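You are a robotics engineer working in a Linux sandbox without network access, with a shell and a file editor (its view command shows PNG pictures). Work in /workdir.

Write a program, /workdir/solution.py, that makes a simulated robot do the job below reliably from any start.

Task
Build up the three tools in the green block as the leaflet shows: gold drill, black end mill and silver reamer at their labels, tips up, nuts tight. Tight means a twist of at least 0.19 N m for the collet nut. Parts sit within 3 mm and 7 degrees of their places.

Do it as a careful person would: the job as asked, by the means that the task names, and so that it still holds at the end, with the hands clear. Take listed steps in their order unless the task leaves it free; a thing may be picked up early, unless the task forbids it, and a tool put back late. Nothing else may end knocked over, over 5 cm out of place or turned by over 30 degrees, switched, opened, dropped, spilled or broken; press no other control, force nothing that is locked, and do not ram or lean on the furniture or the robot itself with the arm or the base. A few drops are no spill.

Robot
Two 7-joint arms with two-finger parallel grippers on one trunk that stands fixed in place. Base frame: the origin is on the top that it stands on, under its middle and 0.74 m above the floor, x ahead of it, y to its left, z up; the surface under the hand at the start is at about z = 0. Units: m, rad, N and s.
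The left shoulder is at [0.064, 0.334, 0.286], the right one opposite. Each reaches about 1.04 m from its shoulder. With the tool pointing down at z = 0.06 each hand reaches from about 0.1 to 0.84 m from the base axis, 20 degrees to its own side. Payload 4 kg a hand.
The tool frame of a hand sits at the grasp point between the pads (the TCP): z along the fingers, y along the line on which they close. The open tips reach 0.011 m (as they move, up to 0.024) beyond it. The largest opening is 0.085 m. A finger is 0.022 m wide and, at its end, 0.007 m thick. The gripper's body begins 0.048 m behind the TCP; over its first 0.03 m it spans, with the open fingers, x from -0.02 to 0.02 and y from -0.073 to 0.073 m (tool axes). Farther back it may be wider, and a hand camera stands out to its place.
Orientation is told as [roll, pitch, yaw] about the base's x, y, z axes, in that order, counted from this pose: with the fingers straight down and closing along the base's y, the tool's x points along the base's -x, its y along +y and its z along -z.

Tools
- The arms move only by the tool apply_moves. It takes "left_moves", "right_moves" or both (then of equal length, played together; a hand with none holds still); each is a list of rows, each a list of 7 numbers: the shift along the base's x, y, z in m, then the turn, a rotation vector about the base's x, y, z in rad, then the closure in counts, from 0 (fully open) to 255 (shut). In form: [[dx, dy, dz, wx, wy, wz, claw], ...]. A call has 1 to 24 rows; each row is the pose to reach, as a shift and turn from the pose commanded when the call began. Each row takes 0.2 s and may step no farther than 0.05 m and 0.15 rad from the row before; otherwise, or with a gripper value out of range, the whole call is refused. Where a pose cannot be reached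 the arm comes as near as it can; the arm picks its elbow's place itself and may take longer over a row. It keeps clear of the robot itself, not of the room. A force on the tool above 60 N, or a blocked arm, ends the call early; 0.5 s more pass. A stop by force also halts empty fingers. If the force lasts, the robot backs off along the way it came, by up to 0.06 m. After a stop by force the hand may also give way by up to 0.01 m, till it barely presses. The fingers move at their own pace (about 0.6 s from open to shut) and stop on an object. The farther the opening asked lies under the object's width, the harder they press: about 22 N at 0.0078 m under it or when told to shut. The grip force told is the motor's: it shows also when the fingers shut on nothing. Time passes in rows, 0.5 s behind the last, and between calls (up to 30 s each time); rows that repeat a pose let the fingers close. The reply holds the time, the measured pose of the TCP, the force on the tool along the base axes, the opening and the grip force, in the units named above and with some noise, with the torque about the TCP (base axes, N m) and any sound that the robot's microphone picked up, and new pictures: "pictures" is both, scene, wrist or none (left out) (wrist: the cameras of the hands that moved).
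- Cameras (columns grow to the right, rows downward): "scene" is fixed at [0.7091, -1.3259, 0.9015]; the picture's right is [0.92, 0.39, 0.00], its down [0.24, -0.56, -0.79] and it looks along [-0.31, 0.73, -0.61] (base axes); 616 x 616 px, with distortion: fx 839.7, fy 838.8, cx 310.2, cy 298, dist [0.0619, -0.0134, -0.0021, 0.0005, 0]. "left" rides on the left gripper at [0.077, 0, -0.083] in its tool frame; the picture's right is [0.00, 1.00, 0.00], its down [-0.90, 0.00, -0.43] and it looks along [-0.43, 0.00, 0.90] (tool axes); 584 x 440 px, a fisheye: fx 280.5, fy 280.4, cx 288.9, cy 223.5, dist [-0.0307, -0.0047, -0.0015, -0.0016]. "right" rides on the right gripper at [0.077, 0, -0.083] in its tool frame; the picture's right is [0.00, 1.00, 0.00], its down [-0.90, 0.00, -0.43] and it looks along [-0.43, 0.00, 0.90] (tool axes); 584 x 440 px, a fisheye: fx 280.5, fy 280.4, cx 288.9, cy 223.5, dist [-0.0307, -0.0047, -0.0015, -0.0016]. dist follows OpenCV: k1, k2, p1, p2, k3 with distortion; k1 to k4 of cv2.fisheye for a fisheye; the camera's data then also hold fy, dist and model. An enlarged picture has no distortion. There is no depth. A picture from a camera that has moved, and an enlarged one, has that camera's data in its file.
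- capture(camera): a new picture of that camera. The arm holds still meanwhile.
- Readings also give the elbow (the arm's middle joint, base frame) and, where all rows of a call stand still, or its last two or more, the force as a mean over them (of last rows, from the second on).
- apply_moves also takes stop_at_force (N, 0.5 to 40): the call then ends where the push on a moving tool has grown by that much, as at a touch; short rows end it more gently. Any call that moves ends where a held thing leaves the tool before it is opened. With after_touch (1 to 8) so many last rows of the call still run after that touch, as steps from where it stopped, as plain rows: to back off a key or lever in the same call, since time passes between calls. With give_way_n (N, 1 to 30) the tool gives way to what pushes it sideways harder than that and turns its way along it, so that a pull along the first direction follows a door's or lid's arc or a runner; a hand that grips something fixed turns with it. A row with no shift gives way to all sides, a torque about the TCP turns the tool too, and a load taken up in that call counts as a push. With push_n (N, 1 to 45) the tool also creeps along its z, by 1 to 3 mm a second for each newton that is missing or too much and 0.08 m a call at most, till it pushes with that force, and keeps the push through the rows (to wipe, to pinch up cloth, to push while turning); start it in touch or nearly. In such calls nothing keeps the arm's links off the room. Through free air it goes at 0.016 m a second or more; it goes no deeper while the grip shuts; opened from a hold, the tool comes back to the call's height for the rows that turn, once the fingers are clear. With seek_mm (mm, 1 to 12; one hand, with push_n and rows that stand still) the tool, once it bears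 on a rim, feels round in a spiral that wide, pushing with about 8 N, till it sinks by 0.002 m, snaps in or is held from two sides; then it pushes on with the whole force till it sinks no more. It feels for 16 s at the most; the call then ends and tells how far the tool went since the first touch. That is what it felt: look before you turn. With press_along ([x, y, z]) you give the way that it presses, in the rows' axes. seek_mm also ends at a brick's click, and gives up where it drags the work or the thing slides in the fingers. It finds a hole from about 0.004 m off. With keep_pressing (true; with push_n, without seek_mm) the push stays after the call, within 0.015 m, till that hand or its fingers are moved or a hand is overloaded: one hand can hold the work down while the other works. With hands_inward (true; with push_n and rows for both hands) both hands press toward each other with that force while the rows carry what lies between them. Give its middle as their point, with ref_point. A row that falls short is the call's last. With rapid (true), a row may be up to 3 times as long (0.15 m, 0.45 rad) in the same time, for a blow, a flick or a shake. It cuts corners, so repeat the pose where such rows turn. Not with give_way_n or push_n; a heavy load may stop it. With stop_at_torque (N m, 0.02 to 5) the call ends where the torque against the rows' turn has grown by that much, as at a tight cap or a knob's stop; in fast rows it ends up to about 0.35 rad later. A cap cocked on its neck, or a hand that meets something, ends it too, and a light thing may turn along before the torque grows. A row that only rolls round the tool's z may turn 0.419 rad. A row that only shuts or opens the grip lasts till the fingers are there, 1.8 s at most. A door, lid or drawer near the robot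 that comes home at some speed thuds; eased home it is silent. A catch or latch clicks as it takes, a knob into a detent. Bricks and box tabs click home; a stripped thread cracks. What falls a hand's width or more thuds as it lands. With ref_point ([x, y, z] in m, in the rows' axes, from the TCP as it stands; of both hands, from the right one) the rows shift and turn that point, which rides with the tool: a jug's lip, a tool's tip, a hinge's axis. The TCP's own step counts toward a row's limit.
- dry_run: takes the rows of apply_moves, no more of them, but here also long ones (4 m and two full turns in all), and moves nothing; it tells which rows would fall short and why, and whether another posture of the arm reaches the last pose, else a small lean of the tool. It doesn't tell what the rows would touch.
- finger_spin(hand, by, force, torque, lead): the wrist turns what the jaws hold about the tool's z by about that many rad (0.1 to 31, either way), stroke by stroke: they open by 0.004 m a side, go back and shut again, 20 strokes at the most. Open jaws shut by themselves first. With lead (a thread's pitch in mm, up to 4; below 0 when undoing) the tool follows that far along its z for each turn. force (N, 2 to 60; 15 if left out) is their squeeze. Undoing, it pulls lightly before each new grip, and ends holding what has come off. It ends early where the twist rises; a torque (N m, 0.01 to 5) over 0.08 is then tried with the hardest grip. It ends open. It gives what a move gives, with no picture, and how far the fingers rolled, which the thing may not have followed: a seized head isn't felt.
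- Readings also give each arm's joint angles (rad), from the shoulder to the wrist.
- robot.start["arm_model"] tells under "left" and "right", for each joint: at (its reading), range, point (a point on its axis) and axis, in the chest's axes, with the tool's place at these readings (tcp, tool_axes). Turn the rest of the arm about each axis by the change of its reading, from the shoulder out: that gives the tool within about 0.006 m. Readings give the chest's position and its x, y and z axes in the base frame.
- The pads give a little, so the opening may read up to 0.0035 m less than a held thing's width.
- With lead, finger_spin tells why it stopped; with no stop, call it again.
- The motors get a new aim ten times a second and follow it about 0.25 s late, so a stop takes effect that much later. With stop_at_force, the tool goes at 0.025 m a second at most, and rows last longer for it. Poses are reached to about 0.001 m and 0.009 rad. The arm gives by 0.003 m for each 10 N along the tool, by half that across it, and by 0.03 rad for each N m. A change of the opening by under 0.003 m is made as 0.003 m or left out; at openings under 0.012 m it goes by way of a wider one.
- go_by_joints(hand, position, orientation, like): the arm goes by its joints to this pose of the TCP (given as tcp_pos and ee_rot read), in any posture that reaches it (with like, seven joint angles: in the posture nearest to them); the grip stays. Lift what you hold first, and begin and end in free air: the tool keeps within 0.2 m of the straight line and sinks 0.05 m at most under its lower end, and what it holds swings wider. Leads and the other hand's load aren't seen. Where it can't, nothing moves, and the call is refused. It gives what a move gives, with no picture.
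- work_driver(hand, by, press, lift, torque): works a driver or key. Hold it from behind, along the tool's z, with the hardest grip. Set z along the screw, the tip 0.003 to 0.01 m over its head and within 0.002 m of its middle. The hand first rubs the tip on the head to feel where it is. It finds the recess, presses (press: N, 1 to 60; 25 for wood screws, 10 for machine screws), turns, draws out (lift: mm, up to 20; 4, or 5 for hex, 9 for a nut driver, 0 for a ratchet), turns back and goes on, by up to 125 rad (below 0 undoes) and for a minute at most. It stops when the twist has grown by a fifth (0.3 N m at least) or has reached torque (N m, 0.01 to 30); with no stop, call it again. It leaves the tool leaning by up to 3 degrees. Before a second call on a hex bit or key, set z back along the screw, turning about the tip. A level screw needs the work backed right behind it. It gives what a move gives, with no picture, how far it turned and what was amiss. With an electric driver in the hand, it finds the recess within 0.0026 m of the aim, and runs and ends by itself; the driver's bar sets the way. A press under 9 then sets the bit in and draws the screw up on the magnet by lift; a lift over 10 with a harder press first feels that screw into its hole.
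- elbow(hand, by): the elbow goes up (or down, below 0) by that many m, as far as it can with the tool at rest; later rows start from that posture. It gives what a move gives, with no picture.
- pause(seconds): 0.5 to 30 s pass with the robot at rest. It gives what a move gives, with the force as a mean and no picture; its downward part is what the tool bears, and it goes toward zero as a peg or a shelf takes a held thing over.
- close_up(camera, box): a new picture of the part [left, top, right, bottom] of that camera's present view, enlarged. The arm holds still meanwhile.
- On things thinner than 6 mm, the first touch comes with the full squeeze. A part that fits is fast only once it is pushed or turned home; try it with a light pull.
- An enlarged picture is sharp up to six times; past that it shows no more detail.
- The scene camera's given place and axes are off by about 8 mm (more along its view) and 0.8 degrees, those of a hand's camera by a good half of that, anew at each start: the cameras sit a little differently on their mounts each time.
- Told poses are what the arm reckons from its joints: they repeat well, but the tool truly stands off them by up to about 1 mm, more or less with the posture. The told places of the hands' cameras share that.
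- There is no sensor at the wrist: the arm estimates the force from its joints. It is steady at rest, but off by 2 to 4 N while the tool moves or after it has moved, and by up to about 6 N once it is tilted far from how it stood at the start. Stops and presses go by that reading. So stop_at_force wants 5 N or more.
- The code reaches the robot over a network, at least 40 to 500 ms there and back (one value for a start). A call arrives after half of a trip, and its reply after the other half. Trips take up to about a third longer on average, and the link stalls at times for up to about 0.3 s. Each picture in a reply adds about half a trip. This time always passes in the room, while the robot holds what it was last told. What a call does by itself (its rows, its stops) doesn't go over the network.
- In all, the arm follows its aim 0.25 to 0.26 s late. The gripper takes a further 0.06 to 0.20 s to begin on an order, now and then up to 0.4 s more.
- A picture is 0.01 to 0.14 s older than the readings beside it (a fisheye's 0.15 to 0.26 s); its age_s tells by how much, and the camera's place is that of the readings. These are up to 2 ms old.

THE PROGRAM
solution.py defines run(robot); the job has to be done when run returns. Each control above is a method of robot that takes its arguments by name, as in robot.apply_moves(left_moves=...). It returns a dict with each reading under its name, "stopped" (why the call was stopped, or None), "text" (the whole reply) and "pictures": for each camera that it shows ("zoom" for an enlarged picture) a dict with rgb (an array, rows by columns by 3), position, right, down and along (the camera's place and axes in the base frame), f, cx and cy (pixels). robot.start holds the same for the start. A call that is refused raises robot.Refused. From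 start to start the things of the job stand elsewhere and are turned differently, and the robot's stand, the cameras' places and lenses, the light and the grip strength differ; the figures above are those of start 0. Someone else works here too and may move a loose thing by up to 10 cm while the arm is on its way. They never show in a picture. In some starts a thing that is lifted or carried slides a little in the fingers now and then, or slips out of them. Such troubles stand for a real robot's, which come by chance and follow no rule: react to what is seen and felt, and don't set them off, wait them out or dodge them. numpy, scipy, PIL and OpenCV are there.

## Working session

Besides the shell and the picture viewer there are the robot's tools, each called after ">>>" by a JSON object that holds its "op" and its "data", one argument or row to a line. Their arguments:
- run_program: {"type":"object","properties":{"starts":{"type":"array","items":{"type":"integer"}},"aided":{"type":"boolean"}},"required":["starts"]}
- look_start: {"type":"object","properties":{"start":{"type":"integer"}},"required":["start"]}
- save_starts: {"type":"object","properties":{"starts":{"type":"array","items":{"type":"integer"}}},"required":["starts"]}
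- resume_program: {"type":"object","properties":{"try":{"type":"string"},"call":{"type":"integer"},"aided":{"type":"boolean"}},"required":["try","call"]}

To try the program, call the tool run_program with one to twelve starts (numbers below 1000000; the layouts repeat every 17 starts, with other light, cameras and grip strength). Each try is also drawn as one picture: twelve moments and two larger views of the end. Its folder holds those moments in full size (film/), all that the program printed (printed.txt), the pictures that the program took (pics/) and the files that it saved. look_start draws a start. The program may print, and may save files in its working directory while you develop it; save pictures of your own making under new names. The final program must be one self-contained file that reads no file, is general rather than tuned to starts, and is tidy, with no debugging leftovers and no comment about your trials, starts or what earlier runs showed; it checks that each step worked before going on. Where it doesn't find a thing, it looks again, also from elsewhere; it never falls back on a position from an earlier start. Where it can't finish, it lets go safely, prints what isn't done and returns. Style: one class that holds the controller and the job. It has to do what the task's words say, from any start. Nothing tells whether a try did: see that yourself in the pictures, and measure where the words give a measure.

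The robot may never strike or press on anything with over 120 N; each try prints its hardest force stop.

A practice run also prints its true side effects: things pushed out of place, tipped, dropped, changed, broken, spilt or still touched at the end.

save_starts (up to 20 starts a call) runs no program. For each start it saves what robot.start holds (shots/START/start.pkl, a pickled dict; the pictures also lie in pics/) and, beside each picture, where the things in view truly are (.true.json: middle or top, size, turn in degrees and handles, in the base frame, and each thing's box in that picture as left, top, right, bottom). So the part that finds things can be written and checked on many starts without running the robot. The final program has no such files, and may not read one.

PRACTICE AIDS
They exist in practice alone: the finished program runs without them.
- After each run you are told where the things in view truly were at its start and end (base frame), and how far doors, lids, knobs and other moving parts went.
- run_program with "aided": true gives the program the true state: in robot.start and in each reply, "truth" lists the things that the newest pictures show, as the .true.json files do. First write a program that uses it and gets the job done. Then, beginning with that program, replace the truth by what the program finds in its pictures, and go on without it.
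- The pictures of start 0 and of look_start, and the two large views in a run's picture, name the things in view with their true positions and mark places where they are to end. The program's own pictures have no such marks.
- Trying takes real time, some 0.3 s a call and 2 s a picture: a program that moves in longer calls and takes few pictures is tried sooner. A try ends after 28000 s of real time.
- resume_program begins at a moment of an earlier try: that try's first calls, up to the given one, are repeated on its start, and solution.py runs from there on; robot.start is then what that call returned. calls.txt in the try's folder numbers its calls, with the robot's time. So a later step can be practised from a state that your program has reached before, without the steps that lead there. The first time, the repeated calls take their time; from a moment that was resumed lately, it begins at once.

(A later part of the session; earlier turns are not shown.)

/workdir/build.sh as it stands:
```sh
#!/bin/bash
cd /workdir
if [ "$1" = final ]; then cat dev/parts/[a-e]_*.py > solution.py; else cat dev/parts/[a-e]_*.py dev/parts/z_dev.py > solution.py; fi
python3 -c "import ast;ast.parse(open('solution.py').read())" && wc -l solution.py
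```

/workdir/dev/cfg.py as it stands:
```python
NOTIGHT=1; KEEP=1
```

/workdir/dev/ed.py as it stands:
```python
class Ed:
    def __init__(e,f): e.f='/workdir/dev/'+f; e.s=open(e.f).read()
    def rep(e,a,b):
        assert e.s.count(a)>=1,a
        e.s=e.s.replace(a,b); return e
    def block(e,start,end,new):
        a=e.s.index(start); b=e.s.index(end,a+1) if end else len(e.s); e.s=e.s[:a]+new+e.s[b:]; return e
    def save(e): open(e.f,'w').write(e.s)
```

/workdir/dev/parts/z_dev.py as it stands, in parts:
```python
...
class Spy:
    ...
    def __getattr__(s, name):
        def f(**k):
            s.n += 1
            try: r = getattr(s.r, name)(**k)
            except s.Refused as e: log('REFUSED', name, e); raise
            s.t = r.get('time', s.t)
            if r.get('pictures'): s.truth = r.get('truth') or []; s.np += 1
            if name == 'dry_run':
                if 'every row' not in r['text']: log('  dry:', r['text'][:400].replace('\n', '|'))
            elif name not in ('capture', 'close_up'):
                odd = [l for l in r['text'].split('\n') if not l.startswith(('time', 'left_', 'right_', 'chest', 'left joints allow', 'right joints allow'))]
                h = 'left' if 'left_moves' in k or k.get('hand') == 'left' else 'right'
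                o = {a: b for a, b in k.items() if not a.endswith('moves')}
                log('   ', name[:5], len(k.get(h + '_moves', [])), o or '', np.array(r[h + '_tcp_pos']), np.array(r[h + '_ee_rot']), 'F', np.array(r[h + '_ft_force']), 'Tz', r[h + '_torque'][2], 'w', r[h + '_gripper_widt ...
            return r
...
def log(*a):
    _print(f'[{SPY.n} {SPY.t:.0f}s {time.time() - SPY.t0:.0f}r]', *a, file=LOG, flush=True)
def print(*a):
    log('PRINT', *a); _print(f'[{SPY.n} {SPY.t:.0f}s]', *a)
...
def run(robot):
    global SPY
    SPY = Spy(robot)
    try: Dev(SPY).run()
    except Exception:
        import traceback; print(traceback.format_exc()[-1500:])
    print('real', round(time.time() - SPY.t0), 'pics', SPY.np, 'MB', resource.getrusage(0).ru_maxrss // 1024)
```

```bash
cd /workdir; cut -c1-330 runs/022_start3/log.txt | head -130; ls runs/022_start3
```

```text
[1 0s 1r] hand left [0.2887 0.2717 3.9439]
[1 0s 1r] ===== take_stock []
[2 3s 3r]     go_by 0 {'hand': 'left', 'position': [0.6104000070403586, 0.5330261064989582, 0.25359475541856785], 'orientation': [-3.3306690738754696e-16, 0.17453292519943298, -1.0471975511965974], 'like': [-0.2647108041439821, 0.74608563310984, 0.0, 0.9418918877233563, 0.1690905528906177, 1.4997496103106907, -1.84561646778611]}
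[4 6s 6r]     go_by 0 {'hand': 'left', 'position': [0.40288160302339016, 0.5193948780678319, 0.25359475541856785], 'orientation': [1.6653345369377348e-16, 0.17453292519943298, -0.5235987755982991], 'like': [-0.39536479629435417, 0.3242182403302246, 0.0, 1.6611262163175486, 0.14523251854562147, 1.2658549119621976, -2.273911886214
[6 12s 10r]     go_by 0 {'hand': 'left', 'position': [0.3889835174111238, 0.27254220604774726, 0.25359475541856774], 'orientation': [0.0, 0.17453292519943298, -2.617993877991494], 'like': [0.29015024475365486, 0.041324790373333586, 0.0, 2.0203221107624554, 0.15414868265400267, 0.965029979943708, -0.8943470607642813]} [0.3891 0.2
[10 17s 17r]     go_by 0 {'hand': 'left', 'position': [0.25840048095661544, 0.3079387136073624, 0.25359475541856763], 'orientation': [2.220446049250313e-16, 0.17453292519943275, 2.879793265790644], 'like': [0.055587546642202154, -0.3450404876716183, 0.0, 2.3204056097673975, -0.04238270641150912, 0.9957301189268359, 0.22622641696
[15 23s 24r]     go_by 0 {'hand': 'left', 'position': [0.24353793674626387, 0.20167890886514284, 0.24438416251888057], 'orientation': [1.1102230246251565e-16, 0.34906585039886595, 1.8325957145940461], 'like': [0.1654562144617187, -0.27641551854987245, 0.0, 2.3654940982438273, -0.3952592352696293, 0.9414392640485898, 1.3604241032
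[19 27s 29r]     go_by 0 {'hand': 'left', 'position': [0.10356267821594156, 0.16468187287002167, 0.24438416251888062], 'orientation': [1.6653345369377348e-16, 0.3490658503988662, 0.7853981633974483], 'like': [0.6523965748348879, -0.3040804818211995, 0.0, 2.3810004487394276, -0.38198774939282437, 1.141880574116331, 1.877763838435
[21 32s 33r]     go_by 0 {'hand': 'left', 'position': [0.13921091677703681, -0.005292087632667655, 0.253594755418568], 'orientation': [0.0, 0.1745329251994332, 1.308996938995747], 'like': [1.2533038722545387, 0.04951196611352637, 0.0, 2.0115708091953843, -0.11821708111017987, 0.9373527325030231, 0.6424881038681121]} [ 0.1389 -0.
[22 32s 38r] fixtures [0.296  0.2687 3.9266] [-0.0047  0.0018 -0.0016  0.0006 -0.003  -0.0012] (array([0.0949, 0.1198, 7.1071]), array([0.4647, 0.4932, 7.0657]), array([0.4321, 0.0785, 3.8481]))
[23 39s 42r]     go_by 0 {'hand': 'left', 'position': [0.1112522495548087, 0.1006572277445156, 0.19894767884027909], 'orientation': [0.22240304463996008, -0.2096389023028602, 2.584015617192669], 'like': [0.9685717102294509, 0.03911355308017886, 0.0, 2.2734019113118675, -0.35273016176318217, 0.9615257796981203, -0.212048603215261
[24 42s 45r]     go_by 0 {'hand': 'left', 'position': [0.1821497428641971, 0.21051916116854938, 0.1489879078491796], 'orientation': [-0.06524349953213471, -0.22747755934062353, -2.353174845700467], 'like': [0.4264530988979808, 0.05207138581669647, 0.0, 2.4727652788491454, -0.2715075752140833, 0.7779541528091019, -0.9980907314898
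[25 46s 46r]     go_by 0 {'hand': 'left', 'position': [0.3401719006202507, 0.3588226746355189, 0.15078983733125728], 'orientation': [-1.1102230246251565e-15, -0.34906585039886595, -0.7853981633974482], 'like': [-0.4675874089859169, 0.13239212256739585, 0.0, 2.421262644565928, -0.6445260498005276, 0.5713268195774427, -1.343750568
[27 48s 49r]     go_by 0 {'hand': 'left', 'position': [0.24051444690049692, 0.32412984914253257, 0.21632262569588423], 'orientation': [-2.220446049250313e-16, -0.34906585039886595, -0.7853981633974482], 'like': [-0.5783654558538375, -0.3210939733926743, 0.0, 2.494764996499531, -0.427758990492344, 0.9388352795613991, -1.527626183
[29 52s 53r]     go_by 0 {'hand': 'left', 'position': [0.19772061544361416, 0.2397795026084496, 0.22228271314279563], 'orientation': [-1.1102230246251565e-16, -0.17453292519943298, -1.0471975511965974], 'like': [0.37534202256658517, -0.38387393983819207, 0.0, 2.449243098535341, -0.1339149131394114, 0.9433643825162064, -2.3982557
[30 52s 54r] labels [(0.0, 'mill'), (-0.095, 'drill'), (0.095, 'reamer')] 3
[31 59s 62r]     go_by 0 {'hand': 'left', 'position': [0.2843574273562719, 0.3498002928533036, 0.19100828822936067], 'orientation': [-0.004905726038201552, -0.18122786879557462, -0.3956437321928301], 'like': [-0.24135585888647187, -0.1372340130067447, 0.0, 2.429000851021018, -0.17060630001186688, 0.7137092417291413, -2.382646783
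[32 62s 64r]     go_by 0 {'hand': 'left', 'position': [0.26051483438736744, 0.5200142791989385, 0.14377476023127084], 'orientation': [-5.551115123125783e-17, -0.17453292519943275, 0.2617993877991495], 'like': [-0.8698954042855238, 0.11280479599962834, 0.0, 2.4076215971329993, -0.21365351457717668, 0.4868947657004693, -2.35120372
[33 62s 66r] inspect ['chuck'] [0.2469 0.5164 0.049 ] -> chuck mid [0.2469 0.516  0.049 ] tilt 0.0 score 0.43 ERR [-0.1 -0.   0. ] true tilt 0 slot err -1 [('chuck', 0.43), ('chuck', 0.43), ('chuck', 0.43)]
[34 66s 68r]     go_by 0 {'hand': 'left', 'position': [0.26134248186361986, 0.3515402847554425, 0.13988000000000012], 'orientation': [-1.6653345369377348e-16, 2.220446049250313e-16, -0.5235987755982994], 'like': [-0.10657793163707863, 0.0506805680255652, 0.0, 2.4770383036429444, 0.0, 0.613873781921284, -2.5114159463544152]} [0.2
[35 66s 70r] inspect ['chuck'] [0.235  0.3667 0.049 ] -> chuck mid [0.2354 0.3669 0.049 ] tilt 0.0 score 0.41 ERR [0.4 0.9 0. ] true tilt 0 slot err 0 [('chuck', 0.41), ('chuck', 0.41), ('chuck', 0.15)]
[36 68s 73r]     go_by 0 {'hand': 'left', 'position': [0.45882984922739617, 0.23163542360086958, 0.14377476023127073], 'orientation': [1.1102230246251565e-16, -0.1745329251994332, -0.7853981633974481], 'like': [0.1657524018277413, 0.3682604885501103, 0.0, 2.0237293702245385, -0.17585845464374794, 0.6143336772253801, -2.384970030
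[37 68s 75r] inspect ['chuck'] [0.4488 0.2416 0.049 ] -> chuck mid [0.4486 0.2408 0.049 ] tilt 0.0 score 0.44 ERR [-0.4 -0.2  0. ] true tilt 0 slot err -2 [('chuck', 0.44), ('chuck', 0.2), ('chuck', 0.13)]
[38 74s 82r]     go_by 0 {'hand': 'left', 'position': [0.29674704555179154, 0.26571771799136545, 0.14639393297120895], 'orientation': [0.0872353994325894, 0.13492217395937267, -1.4073151062579798], 'like': [0.46786489604749376, 0.12926693451652144, 0.0, 2.368679018375837, 0.2602158275305081, 0.6691156139451295, -2.40283926751444
[39 77s 86r]     go_by 0 {'hand': 'left', 'position': [0.09062807544935596, 0.09679134620105194, 0.1748360823341758], 'orientation': [-0.008135196569120318, -0.26960593786120723, -1.872065407055806], 'like': [1.2160993585436408, -0.11362082969994597, 0.0, 2.51, -0.324467723207525, 0.5583402142544943, -2.2246148102355865]} [0.090
[40 79s 88r]     go_by 0 {'hand': 'left', 'position': [0.10073499254915563, 0.016018867543326834, 0.1297747602312706], 'orientation': [0.0, -0.17453292519943298, -2.0943951023931957], 'like': [1.323188041206848, 0.23885253448703492, 0.0, 2.3078671198449316, -0.26343633700425706, 0.48340500798371894, -2.1436239813117743]} [0.1004
[41 79s 89r] inspect ['nut'] [0.1078 0.0283 0.035 ] -> nut mid [0.1081 0.0288 0.035 ] tilt 0.0 score 0.42 ERR [0.1 0.8 0. ] true tilt 0 [('nut', 0.42), ('nut', 0.42), ('nut', 0.12)]
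[42 81s 91r]     go_by 0 {'hand': 'left', 'position': [0.04481957358138328, 0.06693238344824592, 0.12977476023127105], 'orientation': [-6.661338147750939e-16, -0.17453292519943275, -2.356194490192345], 'like': [1.4697380824425483, 0.14659602416302853, 0.0, 2.4437365302302445, -0.3084472120047405, 0.4591745113357159, -1.984439584
[43 81s 93r] inspect ['nut'] [0.0548 0.0769 0.035 ] -> nut mid [0.0552 0.0774 0.035 ] tilt 0.0 score 0.50 ERR [0.2 0.4 0. ] true tilt 0 [('nut', 0.5), ('nut', 0.5), ('nut', 0.5)]
[44 84s 97r]     go_by 0 {'hand': 'left', 'position': [0.03370723647795142, 0.08781796262374085, 0.13703316469660126], 'orientation': [0.0433796792201504, -0.1036025707663244, 3.1125453138698216], 'like': [1.544414747587231, 0.12311483996871567, 0.0, 2.416573336928063, -0.19600038329031078, 0.5728795048518124, -1.354290852295626
[45 86s 99r]     go_by 0 {'hand': 'left', 'position': [-0.021562081967496045, 0.15359445552678422, 0.13120764545133168], 'orientation': [-0.10778367413154455, -0.2407746402131885, 2.749699003585576], 'like': [1.6828573196420202, 0.18057152154857584, 0.0, 2.423315209566417, -0.3004328753317358, 0.7335820599832039, -1.034360388872
[46 88s 101r]     go_by 0 {'hand': 'left', 'position': [-0.006097900059968311, 0.1383514408714393, 0.12977476023127088], 'orientation': [-2.220446049250313e-16, -0.1745329251994332, 2.0943951023931957], 'like': [1.7340127700310184, 0.1755730188710941, 0.0, 2.402993917519895, -0.17058549362036834, 0.7057475582320387, -0.548952812
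[47 88s 103r] inspect ['nut'] [0.001  0.1261 0.035 ] -> nut mid [0.0021 0.1255 0.035 ] tilt 0.0 score 0.49 ERR [ 0.1 -0.5  0. ] true tilt 0 [('nut', 0.49), ('nut', 0.15), ('nut', 0.11)]
[48 92s 107r]     go_by 0 {'hand': 'left', 'position': [0.13466287069603097, 0.07781858376925287, 0.138774760231271], 'orientation': [4.440892098500626e-16, -0.1745329251994323, 2.6179938779914944], 'like': [1.16103359679974, 0.2677503904915962, 0.0, 2.213706511497687, -0.14371423893094287, 0.8060772871133739, -0.530273919191129
[49 92s 110r] inspect ['drill'] [0.1469 0.0707 0.044 ] -> drill mid [0.1472 0.0706 0.044 ] tilt 0.0 score 0.62 ERR [ 0.2 -0.4  3. ] true tilt 0 [('drill', 0.62), ('drill', 0.27), ('drill', 0.12)]
[50 94s 112r]     go_by 0 {'hand': 'left', 'position': [0.08418607816775359, 0.12910721315317783, 0.138774760231271], 'orientation': [2.220446049250313e-16, -0.17453292519943298, 2.356194490192345], 'like': [1.3161301308660325, 0.16001062520745357, 0.0, 2.373081761896934, -0.12746269437907878, 0.7634829531003988, -0.431752303671
[51 94s 114r] inspect ['drill'] [0.0942 0.1191 0.044 ] -> drill mid [0.0947 0.1195 0.044 ] tilt 0.0 score 0.65 ERR [0.7 0.5 0. ] true tilt 0 [('drill', 0.65), ('drill', 0.08), ('drill', 0.06)]
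[52 96s 116r]     go_by 0 {'hand': 'left', 'position': [0.042969340850179456, 0.16519110297875778, 0.17502873668703317], 'orientation': [0.0, -0.17453292519943275, 2.0943951023931953], 'like': [1.5242660735865752, -0.014142550679543398, 0.0, 2.3919131870178827, -0.1002642609132396, 0.9216248460974114, -0.41011012392781554]} [0.0
[53 96s 118r] inspect ['drill'] [0.0416 0.1676 0.044 ] -> drill mid [0.0416 0.1682 0.044 ] tilt 0.0 score 0.72 ERR [-0.4  0.2 -2. ] true tilt 0 [('drill', 0.72), ('drill', 0.2), ('drill', 0.13)]
[54 100s 123r]     go_by 0 {'hand': 'left', 'position': [0.1610437003203234, 0.21588693710639664, 0.17989731610457904], 'orientation': [-0.0008570544922104073, -0.16889019945078299, 2.61866722029763], 'like': [0.7656384541841342, -0.049390187206528824, 0.0, 2.401581247325097, -0.04851585639057521, 0.9541900855699956, -0.21131295
[55 103s 127r]     go_by 0 {'hand': 'left', 'position': [0.20027789278734923, 0.3300323754067294, 0.18478271314279554], 'orientation': [0.0, -0.17453292519943298, 3.141592653589793], 'like': [-0.0001668646122550976, -0.08221225386173137, 0.0, 2.4100803726654494, 3.469862942205418e-05, 0.9882574578812864, 0.00014524025735678414]}
[56 103s 130r] inspect ['collet'] [0.1806 0.33   0.0175] -> collet mid [0.1803 0.3295 0.0175] tilt 0.0 score 0.52 ERR [-0.7 -0.5 -0.5] true tilt 0 [('collet', 0.52), ('collet', 0.23), ('collet', 0.18)]
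[57 107s 134r]     go_by 0 {'hand': 'left', 'position': [0.43118881190487046, 0.1844644872042437, 0.14605623151357083], 'orientation': [0.0, -0.34906585039886573, -3.1415926535897927], 'like': [0.2961087237629174, 0.6291703283293142, 0.0, 1.5882872551771916, -0.10499125225495001, 1.2607509323033896, -0.2470514244404608]} [0.4317
[58 107s 137r] inspect ['collet'] [0.4057 0.1845 0.0175] -> collet mid [0.4049 0.184  0.0175] tilt 0.0 score 0.50 ERR [-1.1 -0.  -0.5] true tilt 0 [('collet', 0.5), ('collet', 0.2), ('collet', 0.17)]
[59 110s 139r]     go_by 0 {'hand': 'left', 'position': [0.3496092643682981, 0.36899856004365456, 0.15861026878223128], 'orientation': [-0.0018159763487402003, -0.26163193848765887, -2.615522357352564], 'like': [-0.21576446010627237, 0.35447435047209364, 0.0, 2.0056116486587654, -0.09004398383722197, 1.0334934900695356, -0.25415
[60 112s 142r]     go_by 0 {'hand': 'left', 'position': [0.1977095002297664, 0.430091371219068, 0.14852873668703298], 'orientation': [0.0, -0.17453292519943275, -2.0943951023931957], 'like': [-0.7277966055244632, 0.07797111877510576, 0.0, 2.4243409954838, -0.07559943021247605, 0.8065803952625906, -0.2625005150519124]} [0.1978 0.
[61 112s 144r] inspect ['collet'] [0.1963 0.4277 0.0175] -> collet mid [0.1956 0.4268 0.0175] tilt 0.0 score 0.40 ERR [-1.4 -0.2 -0.5] true tilt 0 [('collet', 0.4), ('collet', 0.17), ('collet', 0.16)]
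[61 112s 144r] stock [('chuck', array([0.247, 0.516, 0.   ])), ('chuck', array([0.235, 0.367, 0.   ])), ('chuck', array([0.449, 0.241, 0.   ])), ('nut', array([0.108, 0.029, 0.024])), ('nut', array([0.055, 0.077, 0.024])), ('nut', array([0.002, 0.125, 0.024])), ('mill', array([0.147, 0.071, 0.006])), ('drill', array([0.095, 0.12
[61 112s 144r] ===== install ['chuck', 0.0]
[61 112s 145r] take chuck mid [0.4486 0.2408 0.049 ] tilt 0.0 score 0.44 ERR [-0.4 -0.2  0. ] true tilt 0 slot err -2 socket 0.0
[62 115s 148r]     apply 2  [0.1979 0.4301 0.1486] [ 0.003 -0.176 -2.098] F [ 1.3 -0.4 -0.9] Tz 0.07 w 0.0435 0.2 q [-0.71  0.08  0.03  2.42 -0.08  0.81 -0.24] 
[63 119s 153r]     go_by 0 {'hand': 'left', 'position': [0.4485544522285471, 0.24080933465125257, 0.13676851285913194], 'orientation': [8.682410346239067e-11, -4.924041174803051e-10, -3.121868648813386], 'like': [0.2256360427956417, 0.43142069000824235, 0.0, 1.9237457709724055, -2.8796521953074715e-10, 0.786426193065712, -0.2453
[66 122s 157r]     apply 3  [0.4486 0.2416 0.1371] [ 0.002  0.002 -3.118] F [ 1.3 -0.3 -0.2] Tz 0.14 w 0.0435 0.1 q [ 0.22  0.43 -0.    1.92  0.    0.78 -0.25] 
[66 122s 157r] hover chuck mid [0.4487 0.2417 0.049 ] tilt 0.0 score 0.38 ERR [-0.3  0.7  0. ] true tilt 0 slot err -1
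[67 124s 161r]     apply 8 {'stop_at_force': 9} [0.4482 0.2416 0.093 ] [ 0.     0.    -3.128] F [1.4 0.3 0.1] Tz 0.18 w 0.0435 0.1 q [ 0.22  0.52 -0.01  1.97  0.    0.65 -0.24] 
[68 126s 163r]     apply 2  [0.4487 0.2411 0.0939] [-0.005 -0.004 -3.128] F [ 0.4 -0.8  0.4] Tz 0.11 w 0.0315 23.0 q [ 0.22  0.52 -0.    1.97  0.01  0.66 -0.25] 
[69 129s 168r]     apply 11  [0.4485 0.2416 0.2209] [-0.005 -0.004 -3.128] F [ 0.5 -0.8 -5.2] Tz -0.07 w 0.0315 22.6 q [ 0.22  0.31 -0.    1.78  0.01  1.05 -0.24] 
[69 129s 168r] seen chuck mid [0.4487 0.2417 0.049 ] tilt 0.0 score 0.38 ERR [-0.3  0.7  0. ] true tilt 0 slot err -1
[69 129s 168r] taken [ 0.4487  0.2411  0.0939 -0.005  -0.004  -3.128 ] held [0.0003 0.     0.0939] [-0.004 -0.    -1.   ]
[70 131s 172r]     go_by 0 {'hand': 'left', 'position': [0.34103861489169107, 0.3101128442832581, 0.2275442141196648], 'orientation': [-0.01899202234374453, 0.13601565997986276, -2.8963108641790805], 'like': [0.1469218119069844, -0.04420344532254185, 0.0, 2.195398293164106, 0.09058833897666274, 0.8738388811878977, -0.44761572957
[71 135s 179r]     go_by 0 {'hand': 'left', 'position': [0.29607018685086695, 0.26877527170704957, 0.2209016620963336], 'orientation': [2.220446049250313e-16, -0.0040000499999837125, 2.158279003913478], 'like': [0.2571296080820063, -0.03712812412106192, 0.0, 2.2030422131108702, 0.003201077128006318, 0.9786718366056368, 0.7243934
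[73 135s 182r] held chuck mid [0.2951 0.2689 0.1746] tilt 0.3 score 0.23 ERR [-0.9  0.9 -1.4] true tilt 1 slot err -1 dfoot [-1.   0.3  1.3] daxis [ 0.005 -0.002 -0.   ] True
[74 138s 185r]     apply 3  [0.2967 0.2692 0.2217] [-0.002  0.003  2.159] F [-0.4 -0.7 -4.8] Tz 0.14 w 0.0315 22.7 q [ 0.28 -0.04  0.04  2.2   0.    0.98  0.74] 
[75 145s 197r]     apply 24 {'stop_at_force': 7} [0.2971 0.2685 0.1082] [-0.002  0.002  2.159] F [ 2.7  0.1 -4.9] Tz 0.22 w 0.0315 23.3 q [ 0.27  0.23  0.03  2.42 -0.02  0.48  0.75] 
[76 146s 200r]     apply 2  [0.2971 0.2685 0.1082] [-0.002  0.002  2.159] F [ 1.6 -0.2 -0.1] Tz 0.19 w 0.0432 0.0 q [ 0.27  0.23  0.03  2.42 -0.02  0.48  0.75] 
[77 149s 203r]     apply 10  [0.2959 0.2677 0.222 ] [-0.002  0.002  2.159] F [ 0.1  0.9 -0.1] Tz 0.09 w 0.0432 0.1 q [ 0.27 -0.04  0.02  2.2   0.    0.98  0.73] 
[78 149s 205r] PRINT ^^^
  File "solution.py", line 547, in refine
    offset = offset + maximise(lambda more: match(offset + more, blur), np.full(len(offset), 0.3 ** step),
                      ~~~~~~~~^^^^^^^^^^^^^^^^^^^^^^^^^^^^^^^^^^^^^^^^^^^^^^^^^^^^^^^^^^^^^^^^^^^^^^^^^^^^
                               2 + len(offset), 40 * len(offset))
                               ^^^^^^^^^^^^^^^^^^^^^^^^^^^^^^^^^^
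  File "solution.py", line 367, in maximise
    best = drawn[np.argsort(-score(drawn))[:tries // 10]]
                             ~~~~~^^^^^^^
  File "solution.py", line 547, in <lambda>
    offset = offset + maximise(lambda more: match(offset + more, blur), np.full(len(offset), 0.3 ** step),
                                            ~~~~~^^^^^^^^^^^^^^^^^^^^^
  File "solution.py", line 542, in match
    scores = [outline_match(part.kind, *placed(offsets), view, blur, part.hidden) for view in views]
              ~~~~~~~~~~~~~^^^^^^^^^^^^^^^^^^^^^^^^^^^^^^^^^^^^^^^^^^^^^^^^^^^^^^
  File "solution.py", line 356, in outline_match
    points = contours(kind, hidden, count)[steps] @ frames[:, None] + feet[:, None, None].astype(np.float32)
             ~~~~~~~~^^^^^^^^^^^^^^^^^^^^^
  File "solution.py", line 320, in contours
    for height, radius in [*profile[rings], *[(hidden, np.interp(hidden, *profile.T))] * (hidden > 0)]:
                                             ~~~~~~~~~~~~~~~~~~~~~~~~~~~~~~~~~~~~~~~~~~^~~~~~~~~~~~~~
TypeError: can't multiply sequence by non-int of type 'numpy.bool'

[78 149s 205r] PRINT real 205 pics 33 MB 239
calls.txt
film
film.png
log.txt
o_0033_insp.jpg
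o_0035_insp.jpg
o_0037_insp.jpg
o_0041_insp.jpg
o_0043_insp.jpg
o_0047_insp.jpg
o_0049_insp.jpg
o_0051_insp.jpg
o_0053_insp.jpg
o_0056_insp.jpg
o_0058_insp.jpg
o_0061_insp.jpg
o_0066_hover.jpg
o_0073_held.jpg
pics
printed.txt
solution.py
state_0061.pkl
v_0003.pkl
v_0005.pkl
v_0007.pkl
v_0008.pkl
v_0009.pkl
v_0011.pkl
v_0012.pkl
v_0013.pkl
v_0014.pkl
v_0016.pkl
v_0017.pkl
v_0018.pkl
v_0020.pkl
v_0022.pkl
v_0026.pkl
v_0028.pkl
v_0030.pkl
v_0033.pkl
v_0035.pkl
v_0037.pkl
v_0041.pkl
v_0043.pkl
v_0047.pkl
v_0049.pkl
v_0051.pkl
v_0053.pkl
v_0056.pkl
v_0058.pkl
v_0061.pkl
v_0065.pkl
v_0073.pkl
v_0078.pkl
```

```bash
cd /workdir/dev; python3 - <<'E'
from ed import Ed
Ed('parts/c_vision.py').rep("* (hidden > 0)]:","* bool(hidden)]:").save()
e=Ed('parts/z_dev.py')
e.rep("o = {a: b for a, b in k.items() if not a.endswith('moves')}","o = {a: b for a, b in k.items() if not a.endswith('moves') and a not in ('hand', 'position', 'orientation', 'like')}\n                if 'like' in k: o = f\"off {1e3 * np.linalg.norm(np.subtract(k['position'], r[h + '_tcp_pos'])):.1f} dq {np.abs(np.subtract(k['like'], r[h + '_joint angles'])).max():.2f}\"")
e.rep("print(traceback.format_exc()[-1500:])","log(traceback.format_exc()); print('CRASH', traceback.format_exc()[-300:])")
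e.save()
E
cd ..; ./build.sh
```

```text
1458 solution.py
```

>>> {"op": "run_program", "data": {
  "starts": [1,3],
  "aided": true
}}

```text
start 1: the program ran to its end; ended at 710 s after 355 calls; force stops 0; side effects: none; picture: runs/023_start1/film.png
truly, at the start (base frame, m): collet chuck middle [0.379, -0.169, 0.049], turned -19.0 degrees; collet middle [0.25, -0.426, 0.018], turned 170.0 degrees; twist drill middle [0.434, -0.547, 0.044], turned -74.0 degrees; collet chuck middle [0.238, -0.038, 0.049], turned -105.0 degrees; collet middle [0.221, -0.342, 0.018], turned 58.0 degrees; end mill middle [0.503, -0.527, 0.041], turned -74.0 degrees; collet chuck middle [0.15, -0.195, 0.049], turned 25.0 degrees; collet middle [0.293, -0.154, 0.018], turned 32.0 degrees; reamer middle [0.365, -0.567, 0.046], turned -74.0 degrees; collet nut middle [0.381, -0.622, 0.035], turned -74.0 degrees; collet nut middle [0.45, -0.602, 0.035], turned -74.0 degrees; collet nut middle [0.519, -0.582, 0.035], turned -74.0 degrees; leaflet middle [0.531, -0.078, 0.133], turned -48.0 degrees; collet stand middle [0.434, -0.547, 0.012], turned -74.0 degrees
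truly, at the end (base frame, m): collet chuck middle [0.364, -0.336, 0.063], turned -45.0 degrees; collet middle [0.23, -0.202, 0.106], turned -129.0 degrees; twist drill middle [0.23, -0.202, 0.126], turned -2.0 degrees; collet chuck middle [0.297, -0.269, 0.063], turned 135.0 degrees; collet middle [0.364, -0.336, 0.106], turned 68.0 degrees; end mill middle [0.118, -0.307, 0.005], turned -12.0 degrees; collet chuck middle [0.23, -0.202, 0.063], turned -45.0 degrees; collet middle [0.297, -0.269, 0.106], turned 7.0 degrees; reamer middle [0.364, -0.336, 0.128], turned -42.0 degrees; collet nut middle [0.297, -0.269, 0.119], turned -12.0 degrees; collet nut middle [0.23, -0.202, 0.119], turned -2.0 degrees; collet nut middle [0.364, -0.336, 0.119], turned -47.0 degrees; leaflet middle [0.531, -0.078, 0.133], turned -48.0 degrees; collet stand middle [0.434, -0.547, 0.012], turned -74.0 degrees; blue holder stand middle [0.071, -0.099, 0.028], turned -45.0 degrees
[177 330s] Once more: the mill does not go in.
[187 344s] Once more: the mill does not go in.
[194 370s] Once more: the mill does not go in.
[204 398s] Once more: the mill does not go in.
[211 423s] Once more: the mill does not go in.
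[218 449s] Once more: the mill does not go in.
[287 570s] Once more: the fingers touched something on their way to the nut.
[293 575s] Once more: the nut is no longer where it was.
[353 707s] The three tools are built and their nuts are tight.
[355 710s] real 1094 pics 88 MB 241

start 3: the program ran to its end; ended at 669 s after 324 calls; force stops 0; side effects: none; picture: runs/023_start3/film.png
truly, at the start (base frame, m): collet chuck middle [0.235, 0.366, 0.049], turned -27.0 degrees; collet middle [0.197, 0.427, 0.018], turned 80.0 degrees; twist drill middle [0.094, 0.119, 0.044], turned -133.0 degrees; collet chuck middle [0.449, 0.241, 0.049], turned -77.0 degrees; collet middle [0.406, 0.184, 0.018], turned 175.0 degrees; end mill middle [0.147, 0.071, 0.041], turned -133.0 degrees; collet chuck middle [0.247, 0.516, 0.049], turned -34.0 degrees; collet middle [0.181, 0.33, 0.018], turned -148.0 degrees; reamer middle [0.042, 0.168, 0.046], turned -133.0 degrees; collet nut middle [0.002, 0.126, 0.035], turned -133.0 degrees; collet nut middle [0.055, 0.077, 0.035], turned -133.0 degrees; collet nut middle [0.108, 0.028, 0.035], turned -133.0 degrees; leaflet middle [0.494, 0.007, 0.133], turned -140.0 degrees; blue holder stand middle [0.467, 0.495, 0.028], turned -135.0 degrees; collet stand middle [0.094, 0.119, 0.012], turned -133.0 degrees
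truly, at the end (base frame, m): collet chuck middle [0.23, 0.201, 0.063], turned -135.0 degrees; collet middle [0.297, 0.268, 0.106], turned 23.0 degrees; twist drill middle [0.365, 0.336, 0.126], turned -51.0 degrees; collet chuck middle [0.297, 0.268, 0.063], turned -135.0 degrees; end mill middle [0.207, 0.367, 0.005], turned 16.0 degrees; collet chuck middle [0.364, 0.336, 0.063], turned -135.0 degrees; collet middle [0.23, 0.202, 0.106], turned -146.0 degrees; reamer middle [0.23, 0.201, 0.128], turned -11.0 degrees; collet nut middle [0.23, 0.201, 0.119], turned -81.0 degrees; collet nut middle [0.364, 0.336, 0.119], turned -61.0 degrees; collet nut middle [0.297, 0.268, 0.119], turned -69.0 degrees; leaflet middle [0.494, 0.007, 0.133], turned -140.0 degrees; collet stand middle [0.094, 0.119, 0.012], turned -133.0 degrees; blue holder stand middle [0.467, 0.495, 0.028], turned -135.0 degrees
[189 397s] Once more: the mill does not go in.
[262 554s] Once more: the nut sits too high.
[322 666s] The three tools are built and their nuts are tight.
[324 669s] real 932 pics 75 MB 236
```

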